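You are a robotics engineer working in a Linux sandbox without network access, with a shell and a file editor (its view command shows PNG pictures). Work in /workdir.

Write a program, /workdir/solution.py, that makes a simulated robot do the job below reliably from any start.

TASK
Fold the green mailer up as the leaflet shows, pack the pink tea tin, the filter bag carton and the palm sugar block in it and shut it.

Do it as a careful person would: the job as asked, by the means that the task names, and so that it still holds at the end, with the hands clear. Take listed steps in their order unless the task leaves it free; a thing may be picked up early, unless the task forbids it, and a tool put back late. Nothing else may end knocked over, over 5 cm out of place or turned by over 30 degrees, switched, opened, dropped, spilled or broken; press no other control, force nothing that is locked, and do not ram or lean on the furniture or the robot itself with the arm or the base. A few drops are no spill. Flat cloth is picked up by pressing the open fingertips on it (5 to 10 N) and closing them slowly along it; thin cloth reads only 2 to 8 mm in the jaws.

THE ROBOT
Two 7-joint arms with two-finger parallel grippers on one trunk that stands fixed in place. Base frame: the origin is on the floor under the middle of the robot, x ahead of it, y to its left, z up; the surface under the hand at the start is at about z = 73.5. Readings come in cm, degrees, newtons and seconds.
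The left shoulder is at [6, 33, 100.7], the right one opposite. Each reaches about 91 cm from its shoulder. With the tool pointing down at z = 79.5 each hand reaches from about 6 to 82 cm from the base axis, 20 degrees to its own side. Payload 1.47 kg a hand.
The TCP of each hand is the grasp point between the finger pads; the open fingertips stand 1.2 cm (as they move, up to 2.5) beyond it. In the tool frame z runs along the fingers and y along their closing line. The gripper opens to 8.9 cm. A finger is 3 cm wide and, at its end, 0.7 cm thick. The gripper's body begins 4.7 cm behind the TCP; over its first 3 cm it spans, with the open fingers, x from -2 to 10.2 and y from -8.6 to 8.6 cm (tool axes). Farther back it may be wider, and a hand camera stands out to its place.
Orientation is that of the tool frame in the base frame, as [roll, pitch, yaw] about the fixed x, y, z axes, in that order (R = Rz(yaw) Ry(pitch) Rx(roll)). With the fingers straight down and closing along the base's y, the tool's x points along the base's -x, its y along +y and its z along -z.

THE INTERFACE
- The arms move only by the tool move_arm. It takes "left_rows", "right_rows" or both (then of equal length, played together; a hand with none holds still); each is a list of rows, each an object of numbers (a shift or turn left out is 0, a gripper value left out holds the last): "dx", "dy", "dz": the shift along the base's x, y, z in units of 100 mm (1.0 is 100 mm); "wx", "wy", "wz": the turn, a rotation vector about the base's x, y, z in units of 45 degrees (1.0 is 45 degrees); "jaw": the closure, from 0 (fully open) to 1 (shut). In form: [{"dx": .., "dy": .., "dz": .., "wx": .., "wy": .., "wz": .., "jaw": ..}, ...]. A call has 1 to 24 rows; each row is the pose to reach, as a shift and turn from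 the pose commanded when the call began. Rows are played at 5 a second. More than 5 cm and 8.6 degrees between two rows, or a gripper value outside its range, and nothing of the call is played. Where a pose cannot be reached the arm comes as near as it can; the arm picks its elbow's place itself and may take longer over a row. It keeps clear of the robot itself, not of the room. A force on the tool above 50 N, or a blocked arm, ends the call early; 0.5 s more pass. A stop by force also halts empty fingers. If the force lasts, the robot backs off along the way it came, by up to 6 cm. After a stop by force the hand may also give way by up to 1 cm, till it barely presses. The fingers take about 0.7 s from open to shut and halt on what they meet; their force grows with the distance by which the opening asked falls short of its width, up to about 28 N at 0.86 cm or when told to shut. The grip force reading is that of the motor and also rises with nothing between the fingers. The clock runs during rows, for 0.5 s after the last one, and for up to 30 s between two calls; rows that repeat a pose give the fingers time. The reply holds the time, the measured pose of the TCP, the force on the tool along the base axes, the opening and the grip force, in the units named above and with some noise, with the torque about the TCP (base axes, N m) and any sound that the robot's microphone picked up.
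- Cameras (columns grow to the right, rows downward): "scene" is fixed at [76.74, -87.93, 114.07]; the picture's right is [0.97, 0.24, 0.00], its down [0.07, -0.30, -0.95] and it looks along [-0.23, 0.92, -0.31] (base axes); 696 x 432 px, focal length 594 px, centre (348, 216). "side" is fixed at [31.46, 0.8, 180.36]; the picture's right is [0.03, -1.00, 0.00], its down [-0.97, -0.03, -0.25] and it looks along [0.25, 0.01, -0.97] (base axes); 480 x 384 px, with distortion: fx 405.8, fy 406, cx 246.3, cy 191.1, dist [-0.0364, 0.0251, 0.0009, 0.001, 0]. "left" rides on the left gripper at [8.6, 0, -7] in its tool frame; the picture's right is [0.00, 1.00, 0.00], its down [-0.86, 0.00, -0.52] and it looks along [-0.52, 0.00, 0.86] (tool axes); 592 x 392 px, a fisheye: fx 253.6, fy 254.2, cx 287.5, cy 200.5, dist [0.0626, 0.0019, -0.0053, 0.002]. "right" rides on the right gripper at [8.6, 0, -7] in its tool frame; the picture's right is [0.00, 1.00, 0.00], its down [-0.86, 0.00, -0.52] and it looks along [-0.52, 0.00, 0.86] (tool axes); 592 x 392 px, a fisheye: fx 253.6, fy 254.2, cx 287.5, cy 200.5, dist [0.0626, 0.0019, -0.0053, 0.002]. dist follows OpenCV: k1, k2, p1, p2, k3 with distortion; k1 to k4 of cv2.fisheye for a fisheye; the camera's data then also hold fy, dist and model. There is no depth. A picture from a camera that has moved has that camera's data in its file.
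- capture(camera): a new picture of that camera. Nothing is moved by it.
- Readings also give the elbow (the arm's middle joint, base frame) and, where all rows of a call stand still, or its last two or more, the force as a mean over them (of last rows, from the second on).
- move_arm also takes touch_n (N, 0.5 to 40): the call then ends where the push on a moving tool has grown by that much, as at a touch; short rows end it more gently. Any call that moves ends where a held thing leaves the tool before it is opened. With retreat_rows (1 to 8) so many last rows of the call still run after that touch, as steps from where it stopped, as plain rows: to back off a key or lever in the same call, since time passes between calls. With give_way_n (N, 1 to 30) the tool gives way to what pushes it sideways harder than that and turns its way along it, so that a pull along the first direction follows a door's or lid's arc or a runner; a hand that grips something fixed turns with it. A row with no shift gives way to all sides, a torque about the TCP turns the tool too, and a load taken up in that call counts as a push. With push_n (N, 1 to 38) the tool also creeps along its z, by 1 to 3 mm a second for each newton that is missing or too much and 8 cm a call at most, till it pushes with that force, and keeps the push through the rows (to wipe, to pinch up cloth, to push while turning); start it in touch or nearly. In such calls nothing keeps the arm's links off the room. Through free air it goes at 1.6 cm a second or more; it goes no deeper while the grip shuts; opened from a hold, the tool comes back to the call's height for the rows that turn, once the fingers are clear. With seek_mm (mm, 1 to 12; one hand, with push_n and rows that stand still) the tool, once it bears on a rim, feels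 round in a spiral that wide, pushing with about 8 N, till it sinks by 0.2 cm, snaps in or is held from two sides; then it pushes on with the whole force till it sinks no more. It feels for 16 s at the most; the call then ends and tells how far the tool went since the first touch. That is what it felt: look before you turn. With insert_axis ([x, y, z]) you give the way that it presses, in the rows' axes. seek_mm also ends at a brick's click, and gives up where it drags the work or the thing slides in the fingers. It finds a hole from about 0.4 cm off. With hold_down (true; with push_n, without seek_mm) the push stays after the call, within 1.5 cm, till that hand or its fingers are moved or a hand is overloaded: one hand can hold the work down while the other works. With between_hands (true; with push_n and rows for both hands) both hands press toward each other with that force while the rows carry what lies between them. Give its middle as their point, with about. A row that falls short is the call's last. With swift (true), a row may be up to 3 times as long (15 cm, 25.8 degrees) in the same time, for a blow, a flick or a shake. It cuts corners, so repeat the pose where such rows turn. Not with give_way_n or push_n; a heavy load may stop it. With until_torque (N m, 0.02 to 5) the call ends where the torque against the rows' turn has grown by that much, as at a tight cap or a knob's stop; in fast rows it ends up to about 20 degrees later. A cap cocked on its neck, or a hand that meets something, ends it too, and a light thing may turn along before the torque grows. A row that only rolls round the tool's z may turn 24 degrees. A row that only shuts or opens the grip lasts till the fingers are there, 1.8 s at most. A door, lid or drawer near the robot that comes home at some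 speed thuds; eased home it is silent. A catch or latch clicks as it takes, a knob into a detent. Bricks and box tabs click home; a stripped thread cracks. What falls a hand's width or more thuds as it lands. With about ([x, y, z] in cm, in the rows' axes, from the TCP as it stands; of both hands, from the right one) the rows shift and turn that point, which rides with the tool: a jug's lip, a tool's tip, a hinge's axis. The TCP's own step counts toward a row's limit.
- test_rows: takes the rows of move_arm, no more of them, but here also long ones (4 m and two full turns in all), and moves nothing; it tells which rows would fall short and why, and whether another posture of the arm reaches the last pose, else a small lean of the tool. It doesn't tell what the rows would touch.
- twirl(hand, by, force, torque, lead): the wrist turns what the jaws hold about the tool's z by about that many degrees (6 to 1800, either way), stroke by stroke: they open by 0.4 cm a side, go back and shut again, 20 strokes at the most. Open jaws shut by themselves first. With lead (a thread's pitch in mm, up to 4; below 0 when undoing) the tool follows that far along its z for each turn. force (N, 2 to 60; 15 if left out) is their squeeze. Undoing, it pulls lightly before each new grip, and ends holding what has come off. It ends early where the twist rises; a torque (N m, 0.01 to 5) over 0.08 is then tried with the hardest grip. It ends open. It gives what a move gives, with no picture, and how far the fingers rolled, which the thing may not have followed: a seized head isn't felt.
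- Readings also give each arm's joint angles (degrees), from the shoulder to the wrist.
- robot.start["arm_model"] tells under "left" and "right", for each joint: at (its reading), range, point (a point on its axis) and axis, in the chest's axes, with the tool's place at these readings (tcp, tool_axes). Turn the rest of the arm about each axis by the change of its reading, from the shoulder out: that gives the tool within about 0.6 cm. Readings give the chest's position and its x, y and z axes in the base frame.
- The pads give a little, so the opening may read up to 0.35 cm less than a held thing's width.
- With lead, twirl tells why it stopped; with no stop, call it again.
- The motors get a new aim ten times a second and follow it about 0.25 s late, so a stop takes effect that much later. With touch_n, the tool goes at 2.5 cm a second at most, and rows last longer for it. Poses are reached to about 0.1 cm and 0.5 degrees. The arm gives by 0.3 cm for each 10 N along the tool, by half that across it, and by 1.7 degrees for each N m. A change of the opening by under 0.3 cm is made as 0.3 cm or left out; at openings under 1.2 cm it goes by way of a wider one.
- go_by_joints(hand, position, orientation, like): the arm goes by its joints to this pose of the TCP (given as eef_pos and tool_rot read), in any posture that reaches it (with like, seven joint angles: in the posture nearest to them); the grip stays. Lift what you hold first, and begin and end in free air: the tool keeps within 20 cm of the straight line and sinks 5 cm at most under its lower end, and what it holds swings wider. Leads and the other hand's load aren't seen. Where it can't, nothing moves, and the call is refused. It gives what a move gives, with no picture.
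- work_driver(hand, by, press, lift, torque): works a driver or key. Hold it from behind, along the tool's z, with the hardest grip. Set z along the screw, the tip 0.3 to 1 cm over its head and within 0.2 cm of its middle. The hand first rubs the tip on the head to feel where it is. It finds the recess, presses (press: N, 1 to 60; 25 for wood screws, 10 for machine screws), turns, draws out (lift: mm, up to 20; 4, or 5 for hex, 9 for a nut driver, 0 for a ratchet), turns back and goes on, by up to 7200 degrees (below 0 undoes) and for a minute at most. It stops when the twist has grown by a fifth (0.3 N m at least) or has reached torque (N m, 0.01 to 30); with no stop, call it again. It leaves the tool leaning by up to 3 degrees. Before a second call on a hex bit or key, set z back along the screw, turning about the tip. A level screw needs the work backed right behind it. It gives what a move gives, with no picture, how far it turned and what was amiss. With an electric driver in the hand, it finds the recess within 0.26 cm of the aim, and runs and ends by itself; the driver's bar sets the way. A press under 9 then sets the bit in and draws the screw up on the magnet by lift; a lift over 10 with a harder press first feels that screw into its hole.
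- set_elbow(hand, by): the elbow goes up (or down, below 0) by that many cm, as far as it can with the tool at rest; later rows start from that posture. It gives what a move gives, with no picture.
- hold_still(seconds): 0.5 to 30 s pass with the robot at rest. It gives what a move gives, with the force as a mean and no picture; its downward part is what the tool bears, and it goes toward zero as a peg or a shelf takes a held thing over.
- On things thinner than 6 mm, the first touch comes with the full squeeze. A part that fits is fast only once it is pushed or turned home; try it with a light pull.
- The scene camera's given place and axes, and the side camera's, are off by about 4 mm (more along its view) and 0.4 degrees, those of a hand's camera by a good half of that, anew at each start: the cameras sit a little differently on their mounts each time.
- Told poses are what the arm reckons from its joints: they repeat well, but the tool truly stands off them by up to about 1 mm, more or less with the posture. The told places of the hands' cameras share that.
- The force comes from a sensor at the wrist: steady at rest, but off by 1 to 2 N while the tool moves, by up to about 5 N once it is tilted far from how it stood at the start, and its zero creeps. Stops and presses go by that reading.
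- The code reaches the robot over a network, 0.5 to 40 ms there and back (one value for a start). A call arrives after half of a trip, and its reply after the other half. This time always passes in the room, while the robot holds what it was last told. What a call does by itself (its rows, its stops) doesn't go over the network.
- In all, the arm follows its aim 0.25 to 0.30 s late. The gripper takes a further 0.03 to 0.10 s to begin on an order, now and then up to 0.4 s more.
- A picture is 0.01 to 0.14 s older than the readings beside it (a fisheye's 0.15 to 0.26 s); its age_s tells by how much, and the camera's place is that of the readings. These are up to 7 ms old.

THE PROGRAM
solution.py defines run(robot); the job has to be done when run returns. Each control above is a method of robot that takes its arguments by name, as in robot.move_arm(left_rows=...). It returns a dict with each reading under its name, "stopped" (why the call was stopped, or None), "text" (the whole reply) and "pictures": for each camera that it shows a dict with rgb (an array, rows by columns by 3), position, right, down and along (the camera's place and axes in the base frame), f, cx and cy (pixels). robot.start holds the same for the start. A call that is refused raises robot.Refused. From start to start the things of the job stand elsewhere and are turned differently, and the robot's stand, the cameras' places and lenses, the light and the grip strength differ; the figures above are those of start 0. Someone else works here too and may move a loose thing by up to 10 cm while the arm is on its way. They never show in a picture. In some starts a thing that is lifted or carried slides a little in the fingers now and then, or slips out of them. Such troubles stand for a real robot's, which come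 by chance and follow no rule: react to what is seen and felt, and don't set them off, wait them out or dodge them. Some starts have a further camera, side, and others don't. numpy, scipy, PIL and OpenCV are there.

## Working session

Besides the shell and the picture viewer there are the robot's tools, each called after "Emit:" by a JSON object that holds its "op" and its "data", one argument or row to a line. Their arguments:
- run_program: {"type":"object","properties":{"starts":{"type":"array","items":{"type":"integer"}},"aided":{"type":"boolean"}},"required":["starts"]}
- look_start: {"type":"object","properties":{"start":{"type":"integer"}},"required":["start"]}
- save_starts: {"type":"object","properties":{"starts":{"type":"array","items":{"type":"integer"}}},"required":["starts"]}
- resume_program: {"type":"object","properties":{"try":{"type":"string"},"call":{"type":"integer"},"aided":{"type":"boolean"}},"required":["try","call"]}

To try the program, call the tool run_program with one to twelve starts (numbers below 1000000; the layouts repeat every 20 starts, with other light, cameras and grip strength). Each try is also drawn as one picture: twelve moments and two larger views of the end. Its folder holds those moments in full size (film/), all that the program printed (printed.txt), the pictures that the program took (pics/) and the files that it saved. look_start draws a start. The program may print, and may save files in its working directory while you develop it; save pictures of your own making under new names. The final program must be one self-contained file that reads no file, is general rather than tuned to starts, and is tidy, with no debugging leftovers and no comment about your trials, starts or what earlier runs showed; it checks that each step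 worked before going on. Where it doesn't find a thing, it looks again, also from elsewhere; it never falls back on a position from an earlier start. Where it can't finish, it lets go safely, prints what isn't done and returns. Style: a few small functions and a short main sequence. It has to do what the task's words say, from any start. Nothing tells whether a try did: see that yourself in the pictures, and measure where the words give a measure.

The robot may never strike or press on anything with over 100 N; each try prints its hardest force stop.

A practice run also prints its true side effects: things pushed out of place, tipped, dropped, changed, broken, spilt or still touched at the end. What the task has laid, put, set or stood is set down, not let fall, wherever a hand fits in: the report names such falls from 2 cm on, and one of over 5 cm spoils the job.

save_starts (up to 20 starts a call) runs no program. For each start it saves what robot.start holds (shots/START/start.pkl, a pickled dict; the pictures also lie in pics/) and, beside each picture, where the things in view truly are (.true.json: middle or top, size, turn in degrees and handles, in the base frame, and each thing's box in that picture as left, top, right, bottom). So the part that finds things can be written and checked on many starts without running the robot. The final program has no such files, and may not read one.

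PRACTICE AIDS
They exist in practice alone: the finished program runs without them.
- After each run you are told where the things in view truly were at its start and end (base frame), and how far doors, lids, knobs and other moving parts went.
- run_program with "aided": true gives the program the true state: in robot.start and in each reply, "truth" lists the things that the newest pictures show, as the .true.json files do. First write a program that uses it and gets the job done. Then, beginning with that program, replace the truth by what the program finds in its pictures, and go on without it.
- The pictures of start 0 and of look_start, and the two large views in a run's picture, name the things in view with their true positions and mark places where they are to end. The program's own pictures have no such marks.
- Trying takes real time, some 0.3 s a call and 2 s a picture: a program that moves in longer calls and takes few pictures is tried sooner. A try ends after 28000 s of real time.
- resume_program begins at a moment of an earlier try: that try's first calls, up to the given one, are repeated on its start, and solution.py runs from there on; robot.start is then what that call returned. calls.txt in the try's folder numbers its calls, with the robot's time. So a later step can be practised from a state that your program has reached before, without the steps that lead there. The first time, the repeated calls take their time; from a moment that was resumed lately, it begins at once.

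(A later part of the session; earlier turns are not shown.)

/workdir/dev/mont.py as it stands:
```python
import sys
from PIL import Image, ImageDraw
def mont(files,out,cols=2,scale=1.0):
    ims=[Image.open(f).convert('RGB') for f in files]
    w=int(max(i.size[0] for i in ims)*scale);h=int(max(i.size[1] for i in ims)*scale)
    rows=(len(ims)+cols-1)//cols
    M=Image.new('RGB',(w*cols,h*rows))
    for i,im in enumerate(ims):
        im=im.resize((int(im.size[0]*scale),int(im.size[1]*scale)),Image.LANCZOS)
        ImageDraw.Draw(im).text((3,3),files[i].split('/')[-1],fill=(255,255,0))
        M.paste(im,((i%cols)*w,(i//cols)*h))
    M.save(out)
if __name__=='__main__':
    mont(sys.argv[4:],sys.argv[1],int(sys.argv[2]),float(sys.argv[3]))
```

```bash
cd /workdir && cat dev/lib2.py && cat dev/steps.py
```

```text
import numpy as np, cv2, time
from scipy.spatial.transform import Rotation as Rot
HANDS = ('left', 'right')
def print(*a):
    with open('log.txt', 'a') as f: f.write(' '.join(str(x) for x in a) + '\n')
def sd(a): return np.sin(np.radians(a))
def cd(a): return np.cos(np.radians(a))
def wrap(a): return (a + 180) % 360 - 180
def azimuth(v): return np.degrees(np.arctan2(v[1], v[0]))
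def turned(v, a): return np.array([v[0] * cd(a) - v[1] * sd(a), v[0] * sd(a) + v[1] * cd(a)])
def tip_reach(jaw): return 1.2 + 3.5465 * np.sin(0.85 * jaw) + 4.2039 * (np.cos(0.85 * jaw) - 1)
def jaw_for(w):
    js = np.linspace(1, 0, 51)
    return float(np.interp(w, 2 * (0.9 + 3.5465 * np.cos(0.85 * js) - 4.2039 * np.sin(0.85 * js)), js))
def swing(lean): return Rot.from_rotvec([-lean[1], lean[0], 0], degrees=True)
def tcp_of(P):
    R = swing(P[4:6]) * Rot.from_euler('xz', [180, P[3]], degrees=True)
    return P[:3] - R.apply([0, 0, tip_reach(P[6])]), R
def pose_of(p, R, jaw):
    up = -R.apply([0, 0, 1]); lean = turned([np.degrees(np.arccos(min(up[2], 1))), 0], azimuth(up))
    return np.r_[p - up * tip_reach(jaw), azimuth((swing(lean).inv() * R).apply([1, 0, 0])), lean, jaw]
def to_base(P, f): return np.r_[turned(P[:2], f[2]) + f[:2], P[2] + f[3], P[3] + f[2], turned(P[4:6], f[2]), P[6]]
def to_box(P, f): return np.r_[turned(P[:2] - f[:2], -f[2]), P[2] - f[3], P[3] - f[2], turned(P[4:6], -f[2]), P[6]]
def but(P, **kw):
    P = np.array(P, float)
    for k, v in kw.items():
        if k[0] == 'd': P['u v z az lu lv jaw'.split().index(k[1:])] += v
        else: P['u v z az lu lv jaw'.split().index(k)] = v
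    return P
class Bot:
    def __init__(s, robot):
        s.r = robot; s.last = robot.start; s.T = {}; s.note(); s.n = 0
        s.f = np.array([0, 0, 0, 73.5]); s.shoulder = {'left': np.array([6, 33.]), 'right': np.array([6, -33.])}
        s.jaw = {h: jaw_for(s.last[h + '_opening']) for h in HANDS}
        s.cmd = {}; s.sync(*HANDS); s.trace = []
    def note(s):
        s.fresh = set()
        for t in s.last.get('truth') or []:
            k = t['name'].replace('green mailer ', ''); s.T[k] = t; s.fresh.add(k)
    def call(s, name, **kw):
        s.last = {**s.last, 'stopped': None, **getattr(s.r, name)(**kw)}; s.note(); s.n += 1
        for l in s.last['text'].split('\n'):
            if not l.startswith(('left_', 'right_', 'time', 'chest', 'taken', 'stops so far')) and 'joints allow' not in l and 'as much as was asked' not in l:
                print('   !', s.n, l[:200])
        return s.last
    def measured(s, h):
        P = pose_of(np.array(s.last[h + '_eef_pos']), Rot.from_euler('xyz', s.last[h + '_tool_rot'], degrees=True), s.jaw[h])
        near = azimuth(P[:2] - s.shoulder[h]) + s.last[h + '_joint angles'][6] * (1 if h == 'left' else -1)
        P[3] = near + wrap(P[3] - near)
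        return P
    def sync(s, *hs):
        for h in hs: s.cmd[h] = s.measured(h)
    def at(s, h): return to_box(s.measured(h), s.f)
    def aim(s, h): return to_box(s.cmd[h], s.f)
    def force(s, h): F = s.last[h + '_force']; return np.r_[turned(F, -s.f[2]), F[2]]
    def locate(s):
        m = s.T['green mailer']; s.f = np.array([*m['centre'][:2], m['yaw'], 73.5])
    def move(s, paths, step=4.0, turn=8.0, **kw):
        full = {}
        for h, path in paths.items():
            full[h] = [s.cmd[h]]
            for w in path:
                P = to_base(np.array(w, float), s.f); prev = full[h][-1]
                near = prev[3] if abs(wrap(P[3] - prev[3])) < 25 else azimuth(P[:2] - s.shoulder[h])
                P[3] = near + wrap(P[3] - near); full[h].append(P)
        rows = {h: [] for h in full}
        for i in range(1, max(map(len, full.values()))):
            seg = {h: (p[min(i, len(p)) - 1], p[min(i, len(p) - 1)]) for h, p in full.items()}
            n = max(int(np.ceil(max(np.linalg.norm((b - a)[:3]) / step, np.linalg.norm((b - a)[3:6]) / turn, abs(b - a)[6] * 4, 1) - 1e-6)) for a, b in seg.values())
            for h, (a, b) in seg.items(): rows[h] += list(np.linspace(a, b, n + 1)[1:])
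        M = len(rows[h]); size = int(np.ceil(M / np.ceil(M / 21)))
        for i in range(0, M, size):
            args = {}
            for h in rows:
                p0, R0 = tcp_of(s.cmd[h]); args[h + '_rows'] = []
                for P in rows[h][i:i + size]:
                    p, R = tcp_of(P); vals = np.r_[(p - p0) / 10, (R * R0.inv()).as_rotvec(degrees=True) / 45, np.clip(P[6], 0, 1)]
                    args[h + '_rows'].append(dict(zip('dx dy dz wx wy wz jaw'.split(), vals.tolist())))
                s.cmd[h] = P; s.jaw[h] = P[6]
            s.call('move_arm', **args, **kw)
            if s.last['stopped'] or 'out of reach' in s.last['text'] or 'push_n' in kw:
                s.sync(*rows)
                if s.last['stopped']: return False
        return True
    def go(s, h, *path, **kw): return s.move({h: path}, **kw)
    def hold(s, h, P, n=22):
        s.go(h, but(P, dz=3), but(P, dz=0.5)); s.go(h, *[s.aim(h)] * 3, push_n=n, hold_down=True, insert_axis=[0, 0, -1])
    def unhold(s, h, up=3):
        s.sync(h); s.go(h, but(s.at(h), dz=up), step=1.5); s.sync(h)
    def wait(s, t=0.5): s.call('hold_still', seconds=t)
    def snap(s, *cams):
        for c in cams: s.call('capture', camera=c)
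    def show(s, tag='', hands=HANDS):
        ab = lambda k: ''.join(w[0] for w in k.split()).upper() if ' ' in k else k
        ang = ' '.join(f"{ab(k)}={t['now']:.1f}" for k, t in sorted(s.T.items()) if 'now' in t and k in s.fresh and abs(t['now']) > 0.9)
        m = s.T.get('green mailer'); box = ''
        if m and 'green mailer' in s.fresh:
            q = turned(np.array(m['centre'][:2]) - s.f[:2], -s.f[2]); box = f"box {q[0]:.1f},{q[1]:.1f},{m['centre'][2] - 73.6:.1f} y{wrap(m['yaw'] - s.f[2]):.0f}" + (f" t{m['tilt']}" if m['tilt'] else '')
        f = lambda v, n=2: ','.join(f'{x:.{n}f}' for x in v)
        hs = ' '.join(f"{h[0].upper()}[{f(s.at(h)[:3])}] F[{f(s.force(h), 1)}]" for h in hands)
        print(f"#{s.n} {s.last['time']:.0f}s {tag}: {hs} | {box} | {ang}")
def other(h): return HANDS[h == 'left']
def find_edge(b, h, point, az):
    e = turned([1, 0], az); P = np.r_[point + e * 2.5, 4, az, 0, 0, 1]
    b.go(h, P, but(P, z=0.6)); b.sync(h)
    b.go(h, but(P, z=-0.6), step=0.2, touch_n=2)
    P = but(P, z=b.at(h)[2] + 0.1); b.go(h, P, P)
    b.go(h, but(P, du=-2 * e[0], dv=-2 * e[1]), step=0.15, touch_n=2)
    return np.r_[b.at(h)[:2], P[2:]]
def under(hinge, az, t, r, k):
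    """Pose whose leading bottom edge touches the underside of a panel that stands at t degrees."""
    e = turned([1, 0], az)
    return np.r_[hinge + e * (r * cd(t) + 0.15 * sd(t) + 1.55 * cd(k)), 0.15 + r * sd(t) - 0.15 * cd(t) - 1.55 * sd(k), az, e * k, 1]
def presser(u, v, az, k=25):
    return np.r_[u, v, 0.3 + 1.55 * sd(k), az, turned([k, 0], az), 0]
def preload(b, h, P, n):
    e = turned([1, 0], P[3]); d = 0
    for i in range(5):
        miss = n - b.force(h)[:2] @ e
        if i and miss < 0.07 * n: break
        d += (miss if i else n) / 13
        b.go(h, but(P, du=-d * e[0], dv=-d * e[1], dz=0.05), step=0.4)
    return d
def front_wall(b):
    b.move({'left': [[-2.5, 6, 22, 90, 0, 25, 0]], 'right': [[-2.5, -18, 22, -90, 0, 0, 1]]})
    b.snap('scene', 'side')
    b.hold('left', presser(-2.5, 2.7, 90), 28)
    h = 'right'; L = 6.3; H = np.array([-2.5, -5.9])
    P = find_edge(b, h, H - [0, L], -90); d = preload(b, h, P, 15.5); b.show('pre')
    ease = lambda t: np.interp(t, [20, 45, 70], [0, 0.2, 0.5])
    b.go(h, *[but(P, dv=L * (1 - cd(t)) + d - ease(t), dz=L * sd(t) + 0.1 - 0.7 * ease(t)) for t in range(4, 69, 4)]); b.show('lifted', [h])
    b.go(h, but(b.aim(h), dv=-1.2, dz=0.7), but(b.aim(h), dv=-6), step=1); b.sync(h); b.show('off', [h])
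def front_fold(b):
    h = 'right'; H = np.array([-2.5, -5.9]); b.locate()
    arc = lambda t: under(H, -90, t, np.interp(t, [90, 130], [4.3, 5.2]), 25)
    b.go(h, but(arc(25), dv=-3.5), *[arc(t) for t in (*np.linspace(25, 140, 11), 146, 152, 157)]); b.wait(6); b.show('over', [h])
    b.go(h, *[arc(t) for t in (135, 120, 105, 97, 90, 83, 70)], but(arc(70), dv=-3, dz=6)); b.show('rest', [h])
    b.unhold('left')
def back_wall(b):
    b.locate(); h = 'left'
    b.move({'left': [[-5, 12, 12, 90, 0, 20, 0], [-11, 25, 8, 109, 0, 0, 1]], 'right': [[-8, -14, 16, -90, 0, -20, 0], but(presser(-17.5, 0, 180), dz=14)]}); b.snap('scene', 'side')
    b.hold('right', presser(-17.5, 0, 180), 22); b.locate()
    P = find_edge(b, h, np.array([-10.5, 22.05]), 109); d = preload(b, h, P, 5.5); b.show('pre')
    P = b.aim(h); L = 16.2
    b.go(h, *[but(P, dv=-L * (1 - cd(t)), dz=L * sd(t) + 0.1) for t in (2, 4, 6, 9, 12, 15, 19, 23, 27, 32, 37, 42, 47, 52)]); b.show('lift', [h])
    b.wait(1.5)
    b.go(h, but(b.aim(h), du=-1.5, dv=1), but(b.aim(h), du=-8, dv=6)); b.show('off'); b.sync(h); b.locate()
    H = np.array([-3, 5.9]); arc = lambda t: under(H, 90, t, np.interp(t, [90, 105, 118, 130], [21, 15, 9, 5.2]), np.interp(t, [60, 100], [35, 25]))
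    b.go(h, but(arc(10), du=-12, dv=4, dz=8), but(arc(10), dv=5), arc(10)); b.show('under')
    for T in ((20, 30, 40, 50, 60, 70, 80, 90), (97, 105, 112, 118, 124, 130), (138, 144, 150, 155, 160)):
        b.go(h, *[arc(t) for t in T]); b.show('fold', [h])
    b.wait(6); b.show('over')
    b.go(h, *[under(H, 90, t, 5.2, 30) for t in (140, 128, 116, 108, 101, 95, 90, 85, 80)]); b.show('rest')
    b.go(h, but(b.aim(h), dv=6, dz=6))
    b.unhold('right'); b.snap('scene', 'side'); b.show('done')
def mirror(P, s):
    P = np.array(P, float)
    return P if s > 0 else P * [-1, 1, 1, -1, -1, 1, 1] + [0, 0, 0, 180, 0, 0, 0]
def grip_front(b, h, P):
    """P: u, az, lean along u"""
    G = np.array([P[0], -6.0, 3.0, P[1], P[2], 0, jaw_for(4)])
    b.go(h, but(G, z=12, dv=-1), but(G, z=7.5, dv=-1), but(G, dv=-0.6), but(G, jaw=1), but(G, jaw=1)); b.sync(h)
def let_go(b, h):
    b.sync(h); P = b.at(h); b.go(h, but(P, jaw=jaw_for(3.5)), but(P, jaw=jaw_for(3.5)), but(P, jaw=jaw_for(3.5), z=10)); b.sync(h)
def turn_box(b, goal):
    b.locate(); h = 'right'
    b.move({'left': [[0, 28, 25, 90, 0, 0, 1]], 'right': [[-12, -10, 14, 180, 0, 0, 1], [-2, -8, 14, 0, 0, 0, 0.5]]})
    grip_front(b, h, (-2, 0, 0)); b.show('gripped')
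    P = b.at(h); f0 = b.f.copy(); goal = np.r_[goal, f0[3]]
    b.go(h, *[to_box(to_base(but(P, dz=0.1), f0 + (goal - f0) * k), f0) for k in np.linspace(0.1, 1, 10)])
    b.f = goal; b.show('turned'); let_go(b, h); b.snap('scene', 'side'); b.show('free')
BACK = [(19,2,10,0,40,0),(18,11,5,0,40,7),(13.6,11,1.7,0,40,7),(13.6,6.9,1.7,0,40,7),(13.5,5.0,1.7,0,39,0),(12.9,3.4,1.8,0,37,-8),(10.8,2.3,2.3,0,36,-17),(8.0,2.8,2.8,0,26,-18),(6.4,3.8,3.0,0,20,-20),(6.1,4.3,3.0,0,18,-22)]
BACK_OUT = [(6.6,3.5,3.0,0,20,-20),(8,2.6,3.0,0,22,-18),(9.8,2.2,3.0,0,22,-18),(11.5,2,3,0,22,-16),(12.5,0,8,0,20,-8)]
def right_back_wall(b, h, s):
    arc = lambda t: mirror([12, 5.9 + 14 * cd(t) + 1.7 / sd(t), 14 * sd(t), 90, 45, 0, 1], s)
    b.go(h, mirror([19, 0, 12, 90, 45, 0, 1], s), but(arc(62), du=7 * s), *[arc(t) for t in (62, 70, 78, 84, 89, 93, 93, 91, 88, 85, 81, 77)], but(arc(77), du=7 * s), mirror([21, 0, 12, 45, 30, 0, 1], s)); b.show('righted', [h])
FRONT = [(13.6,-10.8,8,0,8,0),(13.6,-10.8,2.3,0,8,0),(14,-6.5,2.3,0,8,0),(13.6,-4,2.3,0,8,0),(12.2,-2.4,2.3,0,8,0),(9.6,-1.9,2.3,0,8,0),(7.8,-2.2,2.3,0,8,0),(6.8,-2.9,2.3,0,8,0)]
FRONT_OUT = [(7.8,-2.2,2.3,0,8,0),(9.6,-1.9,2.3,0,8,0),(11.5,-1.9,2.3,0,8,0),(13,-2,8,0,8,0)]
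def ear(b, h, s, path, out):
    M = lambda ps: [mirror(np.r_[p, 1], s) for p in ps]
    b.go(h, *M(path[:3]))
    for P in M(path[3:]): b.go(h, P, step=2.5); b.show('ear', [h])
    b.wait(4); b.show('held')
    b.go(h, *M(out), step=2); b.show('rest', [h])
def tilted(P, s, a):
    q = turned([P[0] - 9.3 * s, P[2]], -a * s)
    return but(P, u=q[0] + 9.3 * s, z=q[1], dlu=a * s)
def roll(b, h, s):
    M = lambda *P: mirror(P, s); o = other(h); G = b.aim(o)
    b.move({h: [M(25.5, 0, 7, 90, 30, -10, 1), M(25, 0, 1.3, 90, 30, -10, 1)], o: [G, tilted(G, -s, 7.5)]}); b.snap('scene'); b.show('tilted')
    b.go(h, M(21.7, 0, 1.4, 90, 30, -10, 1), step=1.5); b.show('under', [h])
    b.move({h: [M(21.1, 0, 2.6, 90, 30, -10, 1)], o: [G]}, turn=3); b.show('down')
    for u, z, lu, lv, w in ((19.9, 4.8, 25, -15, 0), (18.2, 7, 20, -20, 0), (15.8, 9, 12, -25, 1.5), (13.5, 10, 5, -28, 3.5), (12, 9.8, 3, -28, 4.5), (10.2, 9.5, 0, -28, 5), (8.5, 8.3, 0, -28, 5), (8, 7, 0, -28, 5), (7.8, 6, 0, -28, 5), (7.5, 4.8, 0, -28, 4.8), (7.5, 3.2, 0, -28, 4.4)):
        if not b.go(h, M(u, 0, z, 90, lu, lv, jaw_for(w)), step=1.5, **({'touch_n': 25} if z < 8 and u < 9 else {})): b.show('stop'); return
        b.show('sweep', [h])
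    b.snap('scene')
    for w in (3.5, 2.6, 1.9, 1.3, 0):
        b.go(h, M(min(9.45 - (w - 0.25) / 2, 9), 0, 3.2, 90, 0, -28, jaw_for(w))); b.show('pinch %.2f' % b.last[h + '_opening'], [h])
    b.wait(2); b.snap('scene', 'side', h); b.show('held')
    b.go(h, M(8.97, 0, 3.2, 90, 0, -28, jaw_for(3)), M(8.97, 0, 3.2, 90, 0, -28, jaw_for(3)), M(8.97, -3, 10, 90, 0, -28, jaw_for(3))); b.snap('scene', 'side', h); b.show('free')
```

```bash
cd /workdir && cat dev/geo.py && cat dev/e13.py && cat dev/mk.sh dev/lg.sh; ls runs | tail -5
```

```text
import numpy as np, cv2
from scipy.spatial.transform import Rotation as Rot
exec(open('/workdir/dev/lib2.py').read().split('class Bot')[0].replace('def print','def _print'))
def opening(j): return 2 * (0.9 + 3.5465 * np.cos(0.85 * j) - 4.2039 * np.sin(0.85 * j))
def boxes(j):
    w = max(opening(j), 0) / 2; t = tip_reach(j); B = {}
    for s, n in ((1, '+'), (-1, '-')):
        for name, x, y0, y1, z0, z1 in (('tip', 1.55, w, w + .65, t - 1.1, t), ('finger', 1.55, w, w + 1.25, t - 4.2, t - 1.1), ('root', 1.55, w, w + 2.3, t - 5.5, t - 4.2),
                ('root2', 1.9, w + .3, w + 3.4, t - 6.8, t - 5.5), ('knuckle', 1.9, 2, np.interp(j, [0, .5, 1], [8.6, 7.3, 5.1]), -9.5, np.interp(j, [0, .5, 1], [-5.3, -4.3, -3.5]))):
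            B[name + n] = np.array([[-x, min(s * y0, s * y1), z0], [x, max(s * y0, s * y1), z1]])
    B['palm'] = np.array([[-2, -5.2, -8], [3.7, 5.2, -4.7]]); B['body'] = np.array([[-3.7, -5.2, -16], [3.7, 5.2, -8]])
    B['bbox'] = np.array([[-5.6, -2.5, -12], [-3, 2.5, -8]]); B['cam'] = np.array([[7.2, -1.6, -10.4], [11.4, 1.6, -6.2]])
    B['rod'] = np.array([[3.7, -.7, -11.5], [9, .7, -8.5]]); B['wrist'] = np.array([[-4, -4, -29], [4, 4, -16]])
    return B
def dist(P, pts, skip=()):
    p, R = tcp_of(np.array(P, float)); q = R.inv().apply(pts - p); best = (99, '')
    for n, (lo, hi) in boxes(P[6]).items():
        if n.rstrip('+-') in skip: continue
        d = np.maximum(lo - q, q - hi); d = np.linalg.norm(np.maximum(d, 0), axis=1) + np.minimum(d.max(1), 0)
        if d.min() < best[0]: best = (d.min(), n)
    return best
def hand_pts(P, skip=(), n=4):
    p, R = tcp_of(np.array(P, float)); out = []
    for k, (lo, hi) in boxes(P[6]).items():
        if k.rstrip('+-') in skip: continue
        g = np.stack(np.meshgrid(*[np.linspace(a, b, n) for a, b in zip(lo, hi)]), -1).reshape(-1, 3); out.append(g)
    return R.apply(np.vstack(out)) + p
def rectp(x, y0, y1): return [(-x, y0), (x, y0), (x, y1), (-x, y1)]
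# name: parent, hinge point, outward azimuth, outline (flat coordinates)
PANELS = {'base': (None, (0, 0), 0, rectp(9.3, -5.9, 5.9)), 'front': ('base', (0, -5.9), -90, rectp(9, -12.2, -5.9)), 'back': ('base', (0, 5.9), 90, rectp(9, 5.9, 12.2)),
    'lid': ('back', (0, 12.2), 90, rectp(8.2, 12.2, 23.67)), 'tuck': ('lid', (0, 23.67), 90, [(-7.7, 23.67), (7.7, 23.67), (7.7, 27.5), (7.1, 28.7), (6, 29.3), (-6, 29.3), (-7.1, 28.7), (-7.7, 27.5)])}
for s, n in ((1, 'R'), (-1, 'L')):
    m = lambda o, t=1: [(s * x, t * y) for x, y in o]; a = 90 - 90 * s
    ear = [(9, 6.1), (13.9, 6.1), (14.3, 6.6), (14.3, 10.4), (12, 11.75), (9, 12)]
    PANELS['fear' + n] = ('front', (9 * s, -9), a, m(ear, -1)); PANELS['bear' + n] = ('back', (9 * s, 9), a, m(ear))
    PANELS['outer' + n] = ('base', (9.3 * s, 0), a, m([(9.3, -5.9), (15.63, -5.9), (15.63, 5.9), (9.3, 5.9)]))
    PANELS['top' + n] = ('outer' + n, (15.63 * s, 0), a, m([(15.63, -5.5), (16.3, -5.5), (16.3, 5.5), (15.63, 5.5)]))
    PANELS['inner' + n] = ('top' + n, (16.3 * s, 0), a, m([(16.3, -5.5), (22.4, -5.2), (22.4, 5.2), (16.3, 5.5)]))
    PANELS['wing' + n] = ('lid', (8.2 * s, 18), a, m([(8.2, 12.4), (9.5, 12.7), (11, 13.7), (12.5, 15.4), (13.6, 17.3), (13.6, 21), (8.2, 22.85)]))
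def place(name, pts, ang):
    pts = np.array(pts, float)
    if pts.shape[-1] == 2: pts = np.c_[pts, np.full(len(pts), 0.15)]
    while PANELS[name][0]:
        par, h, a, _ = PANELS[name]; h = np.array([*h, 0.15])
        pts = Rot.from_rotvec(np.array([sd(a), -cd(a), 0]) * ang.get(name, 0), degrees=True).apply(pts - h) + h; name = par
    return pts
_fill = {}
def cloud(ang, only=None, skip=()):
    out = []
    for n, (_, _, _, o) in PANELS.items():
        if n in skip or (only and n not in only): continue
        if n not in _fill:
            o = np.array(o, np.float32); g = np.stack(np.meshgrid(*[np.arange(a, b, 0.8) for a, b in zip(o.min(0), o.max(0))]), -1).reshape(-1, 2)
            g = [p for p in g if cv2.pointPolygonTest(o, (float(p[0]), float(p[1])), False) > 0]
            e = np.vstack([np.linspace(a, b, int(np.linalg.norm(b - a) / 0.4) + 2) for a, b in zip(o, np.roll(o, 1, 0))])
            _fill[n] = np.vstack([e] + g)
        out.append(place(n, _fill[n], ang))
    return np.vstack(out)
def draw(ang, poses, path='/tmp/a.png', S=14, views=((0, 1), (0, 2), (1, 2))):
    tiles = []
    for ax in views:
        im = np.full((560, 620, 3), 255, np.uint8); o = np.array([310, 300 if ax[1] == 1 else 520])
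        px = lambda p: (p[:, list(ax)] * [S, -S] + o).astype(np.int32)
        for n, (_, _, _, ol) in PANELS.items(): cv2.polylines(im, [px(place(n, ol, ang))], True, (0, 150, 0), 2)
        for i, P in enumerate(poses):
            p, R = tcp_of(np.array(P, float))
            for lo, hi in boxes(P[6]).values():
                g = np.stack(np.meshgrid(*zip(lo, hi)), -1).reshape(-1, 3)
                cv2.polylines(im, [cv2.convexHull(px(R.apply(g) + p))], True, [(200, 0, 0), (0, 0, 200), (0, 0, 0), (200, 0, 200)][i % 4], 1)
        tiles.append(im)
    cv2.imwrite(path, np.hstack(tiles))
def run(robot):
    b = Bot(robot); b.snap('side'); b.locate()
    grip_front(b, 'right', (4, 0, 25)); b.show('held'); b.snap('scene'); b.locate()
    ear(b, 'left', -1, BACK, BACK_OUT); ear(b, 'left', -1, FRONT, FRONT_OUT); b.snap('scene', 'side')
    right_back_wall(b, 'left', -1); b.locate(); roll(b, 'left', -1)
#!/bin/bash
cd /workdir; cat ${LIB:-dev/lib2.py} "$@" > solution.py; python3 -m py_compile solution.py; date +%T
#!/bin/bash
cd /workdir; date +%T; d=$(ls -d runs/* | sort -V | tail -${1:-1} | head -1); echo $d; cat $d/log.txt $d/*/log.txt 2>/dev/null | cut -c1-230
029_start16
030_start16
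031_start16
032_start16
033_start16
```

```bash
cd /workdir && ls runs/033_start16 runs/033_start16/* | head -80; dev/lg.sh | tail -50
```

```text
runs/033_start16/calls.txt
runs/033_start16/film.png
runs/033_start16/log.txt
runs/033_start16/printed.txt
runs/033_start16/solution.py

runs/033_start16:
calls.txt
film
film.png
log.txt
pics
printed.txt
solution.py

runs/033_start16/film:
00_23s.png
01_36s.png
02_50s.png
03_70s.png
04_88s.png
05_101s.png
06_110s.png
07_124s.png
08_131s.png
09_150s.png
10_165s.png
11_169s.png

runs/033_start16/pics:
067_side.json
067_side.png
068_side.json
068_side.png
070_scene.json
070_scene.png
093_scene.json
093_scene.png
094_side.json
094_side.png
099_scene.json
099_scene.png
114_scene.json
114_scene.png
121_scene.json
121_scene.png
122_side.json
122_side.png
123_left.json
123_left.png
125_scene.json
125_scene.png
126_side.json
126_side.png
127_left.json
127_left.png
16:03:33
runs/033_start16
#2 104s held: L[-19.19,2.73,24.95] F[-0.1,-0.1,0.0] R[4.03,-5.95,3.01] F[-0.0,-0.2,-0.2] | box -0.1,-0.1,0.1 y0 | BW=82.5 FW=89.8 LFE=-23.9 RBE=-16.4 RFE=-23.9
#5 108s ear: L[-13.61,6.81,1.69] F[1.7,1.4,-0.3] | box -0.1,-0.1,0.1 y0 | BW=82.5 FW=89.9 LBE=8.1 LIW=-5.0 LOW=1.9 RBE=-16.4 RFE=-23.9
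#6 108s ear: L[-13.45,4.95,1.58] F[1.3,2.5,-0.7] | box -0.1,0.0,0.1 y1 | BW=88.6 FW=90.0 LBE=27.4 LFE=-23.9 LIW=-5.0 LOW=2.0 RFE=-23.9
#7 109s ear: L[-12.91,3.35,1.73] F[0.4,3.2,-0.6] | box -0.1,-0.1,0.1 y1 | BW=92.0 FW=90.2 LBE=49.9 LFE=-23.9 LIW=-4.5 LOW=1.3 LWT=1.5 RFE=-23.9
#8 110s ear: L[-10.83,2.26,2.30] F[0.4,1.9,-1.1] | box 0.0,0.0,0.1 y0 | BW=89.9 FW=89.9 LBE=84.3 LFE=-23.9 LIW=-4.5 LOW=1.4 LWT=1.4 RFE=-23.9
#9 111s ear: L[-8.05,2.69,2.72] F[0.0,1.2,-0.5] | box 0.0,0.1,0.1 y0 | BW=85.6 FW=89.7 LBE=126.8 LFE=-23.9 LIW=-4.5 LOW=1.4 LWT=1.4 RFE=-23.9
#10 112s ear: L[-6.37,3.74,2.96] F[0.1,0.5,0.3] | box 0.0,0.0,0.1 y0 | BW=76.7 FW=89.6 LBE=148.3 LFE=-23.9 LOW=1.4 LWT=1.4 RFE=-23.9
#11 113s ear: L[-6.18,4.21,2.98] F[0.0,0.7,-0.1] | box 0.0,0.1,0.1 y0 | BW=73.2 FW=89.7 LBE=152.4 LFE=-23.9 LOW=1.4 LWT=1.4 RFE=-23.9
#12 117s held: L[-6.17,4.19,2.96] F[0.1,0.6,-0.1] R[4.15,-5.86,3.02] F[0.6,0.3,0.2] | box 0.0,0.0,0.1 y0 | BW=73.2 FW=89.7 LBE=152.5 LFE=-23.9 LOW=1.4 LWT=1.4 RFE=-23.9
#13 119s rest: L[-12.52,-0.07,7.96] F[0.8,0.9,-0.2] | box 0.0,0.0,0.1 y0 | BW=73.2 FW=89.7 LBE=88.4 LFE=-23.9 LIW=-4.5 LOW=1.4 LWT=1.4 RFE=-23.9
#15 122s ear: L[-13.62,-4.14,2.26] F[-0.0,-0.8,0.2] | box 0.0,0.1,0.1 y0 | BW=73.5 FW=89.6 LBE=88.4 LFE=37.0 LIW=-4.5 LOW=1.4 LWT=1.4 RBE=-16.4 RFE=-23.9
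#16 123s ear: L[-12.18,-2.46,2.26] F[-0.6,-0.7,-0.1] | box 0.1,0.1,0.1 y0 | BW=73.5 FW=89.7 LBE=88.3 LFE=67.5 LIW=-4.5 LOW=1.4 LWT=1.4 RFE=-23.9
#17 124s ear: L[-9.63,-1.91,2.25] F[-0.9,0.0,-0.1] | box 0.0,0.0,0.1 y0 | BW=73.6 FW=89.8 LBE=88.3 LFE=106.1 LIW=-4.5 LOW=1.4 LWT=1.4 RFE=-23.9
#18 124s ear: L[-7.83,-2.29,2.29] F[-1.2,0.7,-0.3] | box 0.0,0.0,0.1 y0 | BW=73.6 FW=89.8 LBE=88.3 LFE=133.2 LIW=-4.5 LOW=1.4 LWT=1.4 RFE=-23.9
#19 125s ear: L[-6.81,-2.98,2.27] F[-0.5,0.9,0.0] | box 0.0,0.0,0.1 y0 | BW=73.6 FW=89.8 LBE=88.3 LFE=151.9 LIW=-4.5 LOW=1.4 LWT=1.4 RFE=-23.9
#20 130s held: L[-6.83,-2.96,2.27] F[-0.3,0.8,-0.1] R[4.15,-5.88,3.02] F[0.9,-0.9,0.2] | box 0.0,0.0,0.1 y0 | BW=73.6 FW=89.8 LBE=88.3 LFE=151.5 LIW=-4.5 LOW=1.4 LWT=1.4 RFE=-23.9
#21 132s rest: L[-13.04,-2.10,7.95] F[0.1,0.1,0.0] | box 0.0,0.0,0.1 y0 | BW=73.7 FW=89.8 LBE=88.3 LFE=87.4 LIW=-4.5 LOW=1.4 LWT=1.4 RFE=-23.9
#25 140s righted: L[-20.98,-0.12,11.89] F[1.1,0.9,0.0] | box 0.0,0.0,0.1 y0 | BW=85.5 FW=89.8 LFE=87.3 LIW=-4.5 LLW=1.2 LWT=1.4 RBE=-16.4 RFE=-23.9
#27 142s tilted: L[-25.07,-0.08,1.27] F[1.0,1.1,-0.3] R[4.61,-5.80,3.64] F[0.1,0.1,1.5] | box 0.1,0.1,1.3 y0 t7 | BW=84.8 FW=90.3 LFE=87.3 LIW=-4.5 LWT=1.2 RBE=-16.0 RFE=-23.8 ROW=6.7
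#28 144s under: L[-21.71,-0.13,1.33] F[-1.0,1.2,-0.3] | box 0.2,0.1,1.3 y0 t7 | BW=84.8 FW=90.5 LBE=88.3 LFE=87.3 LIW=-4.5 LOW=3.4 LWT=1.4 RBE=-15.9 RFE=-23.8 ROW=6.7
#29 145s down: L[-21.10,-0.03,2.56] F[-0.2,1.0,-0.8] R[4.17,-5.85,3.02] F[1.2,0.4,-0.1] | box 0.0,0.1,0.1 y0 | BW=84.6 FW=89.9 LBE=88.3 LFE=87.3 LIW=7.8 LOW=16.0 LWT=8.6 RBE=-15.9 RFE=-23.6
#30 146s sweep: L[-19.96,-0.12,4.76] F[-0.8,1.5,-0.2] | box 0.0,0.0,0.1 y0 | BW=84.4 FW=90.0 LBE=88.3 LFE=87.3 LIW=9.4 LLW=1.2 LOW=26.1 LWT=10.3 RFE=-23.6
#31 147s sweep: L[-18.21,-0.07,6.96] F[-0.9,1.3,-0.3] | box 0.0,0.0,0.1 y0 | BW=84.3 FW=90.0 LBE=88.3 LFE=87.3 LIW=8.3 LLW=1.2 LOW=40.7 LWT=9.2 RFE=-23.6
#32 148s sweep: L[-15.81,-0.10,8.97] F[-0.5,1.2,-1.3] | box 0.0,0.0,0.1 y0 | BW=84.2 FW=89.9 LBE=88.3 LFE=87.5 LIW=6.8 LLW=1.2 LOW=60.7 LWT=7.5 RFE=-23.6
#33 149s sweep: L[-13.50,-0.13,9.94] F[-1.2,0.7,-0.5] | box 0.0,0.0,0.1 y0 | BW=84.1 FW=89.9 LBE=88.3 LFE=88.8 LIW=5.9 LLW=1.2 LOW=79.2 LWT=6.6 RFE=-23.6
#34 150s sweep: L[-12.02,-0.06,9.79] F[-1.3,0.9,-0.5] | box 0.0,0.0,0.1 y0 | BW=84.0 FW=89.9 LBE=90.0 LFE=90.0 LIW=5.5 LLW=1.2 LOW=90.4 LWT=6.9 RFE=-23.6
#35 151s sweep: L[-10.28,-0.04,9.51] F[-3.0,1.2,0.3] | box 0.1,0.1,0.1 y0 | BW=84.0 FW=89.9 LBE=90.5 LFE=90.1 LIW=13.2 LLW=1.2 LOW=90.4 LWT=23.1 RFE=-23.6
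#36 152s sweep: L[-8.51,-0.06,8.38] F[-2.7,2.0,1.2] | box 0.1,-0.0,0.1 y0 | FW=90.0 LBE=90.5 LFE=90.1 LIW=12.2 LLW=1.2 LOW=90.4 LWT=47.3 RFE=-23.6
#37 154s sweep: L[-7.96,-0.06,6.96] F[-1.5,0.4,1.6] | box 0.0,0.0,0.0 y0 | BW=84.0 FW=90.0 LBE=90.0 LFE=90.0 LIW=10.9 LLW=1.2 LOW=90.4 LWT=77.3 RFE=-23.6
#38 154s sweep: L[-7.68,0.05,6.04] F[-0.2,1.2,3.1] | box 0.0,0.0,0.1 y0 | BW=84.1 FW=90.0 LBE=90.0 LFE=90.0 LIW=13.0 LLW=1.2 LOW=90.4 LWT=89.4 RFE=-23.6
#39 157s sweep: L[-7.51,0.16,4.96] F[-1.6,2.9,4.8] | box -0.1,-0.1,0.1 y0 | BW=85.1 FW=90.2 LBE=90.0 LFE=90.0 LIW=28.7 LLW=1.2 LOW=90.4 LWT=95.1 RFE=-23.6
#40 158s sweep: L[-7.61,0.09,3.34] F[-3.5,2.4,2.8] | box -0.0,-0.1,0.1 y0 | BW=85.7 FW=90.1 LBE=90.0 LFE=90.0 LIW=52.9 LLW=1.2 LOW=90.4 LWT=97.9 RFE=-23.6
#42 159s pinch 3.28: L[-7.84,-0.03,3.20] F[-2.0,1.0,2.0] | box 0.0,0.0,0.1 y0 | BW=85.8 FW=90.1 LBE=89.9 LFE=89.9 LIW=50.5 LLW=1.2 LOW=90.3 LWT=98.2 RFE=-23.6
#43 160s pinch 2.39: L[-8.30,-0.00,3.18] F[-2.0,2.0,0.6] | box 0.0,0.0,0.1 y0 | BW=85.9 FW=90.1 LBE=89.9 LFE=89.9 LIW=60.7 LLW=1.2 LOW=90.3 LWT=98.5 RFE=-23.6
#44 161s pinch 2.24: L[-8.52,-0.10,3.23] F[0.0,2.3,1.1] | box -0.1,-0.1,0.1 y0 | BW=85.9 FW=90.4 LBE=89.4 LFE=89.5 LIW=64.7 LLW=1.2 LOW=89.1 LWT=96.8 RFE=-23.6
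#45 162s pinch 2.11: L[-8.70,-0.11,3.31] F[2.1,2.6,0.5] | box -0.2,-0.1,0.1 y0 | BW=85.9 FW=90.3 LBE=89.4 LFE=89.5 LIW=71.1 LLW=1.2 LOW=89.1 LWT=92.1 RFE=-23.6
#46 163s pinch 2.04: L[-8.76,-0.09,3.32] F[2.5,1.6,1.1] | box -0.2,-0.1,0.1 y0 | BW=85.9 FW=90.2 LBE=89.4 LFE=89.5 LIW=74.3 LLW=1.2 LOW=89.0 LWT=89.8 RFE=-23.6
#50 165s held: L[-8.90,-0.05,3.41] F[0.5,1.5,4.3] R[4.05,-5.92,3.01] F[-1.9,-1.8,0.3] | box -0.1,0.0,0.1 y0 | BW=85.8 FW=90.1 LBE=89.4 LFE=89.5 LIW=96.1 LLW=1.2 LOW=89.3 LWT=75.2 RFE=-23.6
   ! 51 heard: click, click
#54 169s free: L[-9.00,-3.01,9.98] F[-0.7,0.5,-0.8] R[4.07,-5.91,3.04] F[-0.3,-0.3,0.1] | box 0.0,0.0,0.1 y0 | BW=87.8 FW=90.0 LBE=89.5 LFE=89.5 LIW=98.9 LLW=1.2 LOW=89.6 LWT=80.3 RFE=-23.6
```

View /workdir/start0/pics/000_scene.png

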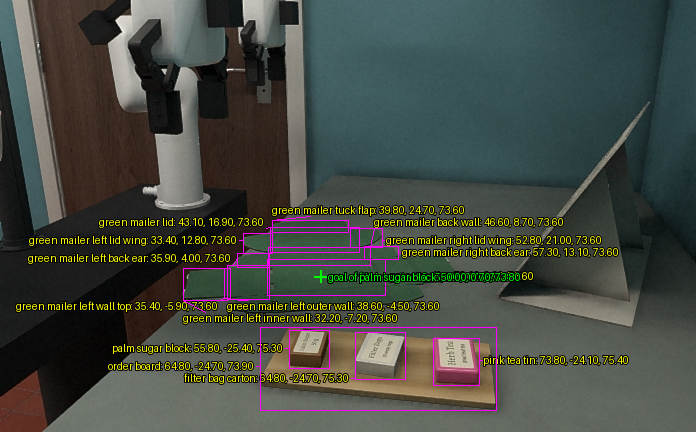

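```bash
cd /workdir && python3 dev/mont.py /tmp/m.png 2 1.0 runs/033_start16/pics/125_scene.png runs/033_start16/pics/126_side.png runs/033_start16/pics/127_left.png runs/033_start16/pics/123_left.png; tail -8 runs/033_start16/calls.txt
```

```text
97 165.3 s hold_still
98 165.3 s capture
99 165.3 s capture
100 165.4 s capture
101 168.9 s move_arm
102 168.9 s capture
103 168.9 s capture
104 168.9 s capture
```

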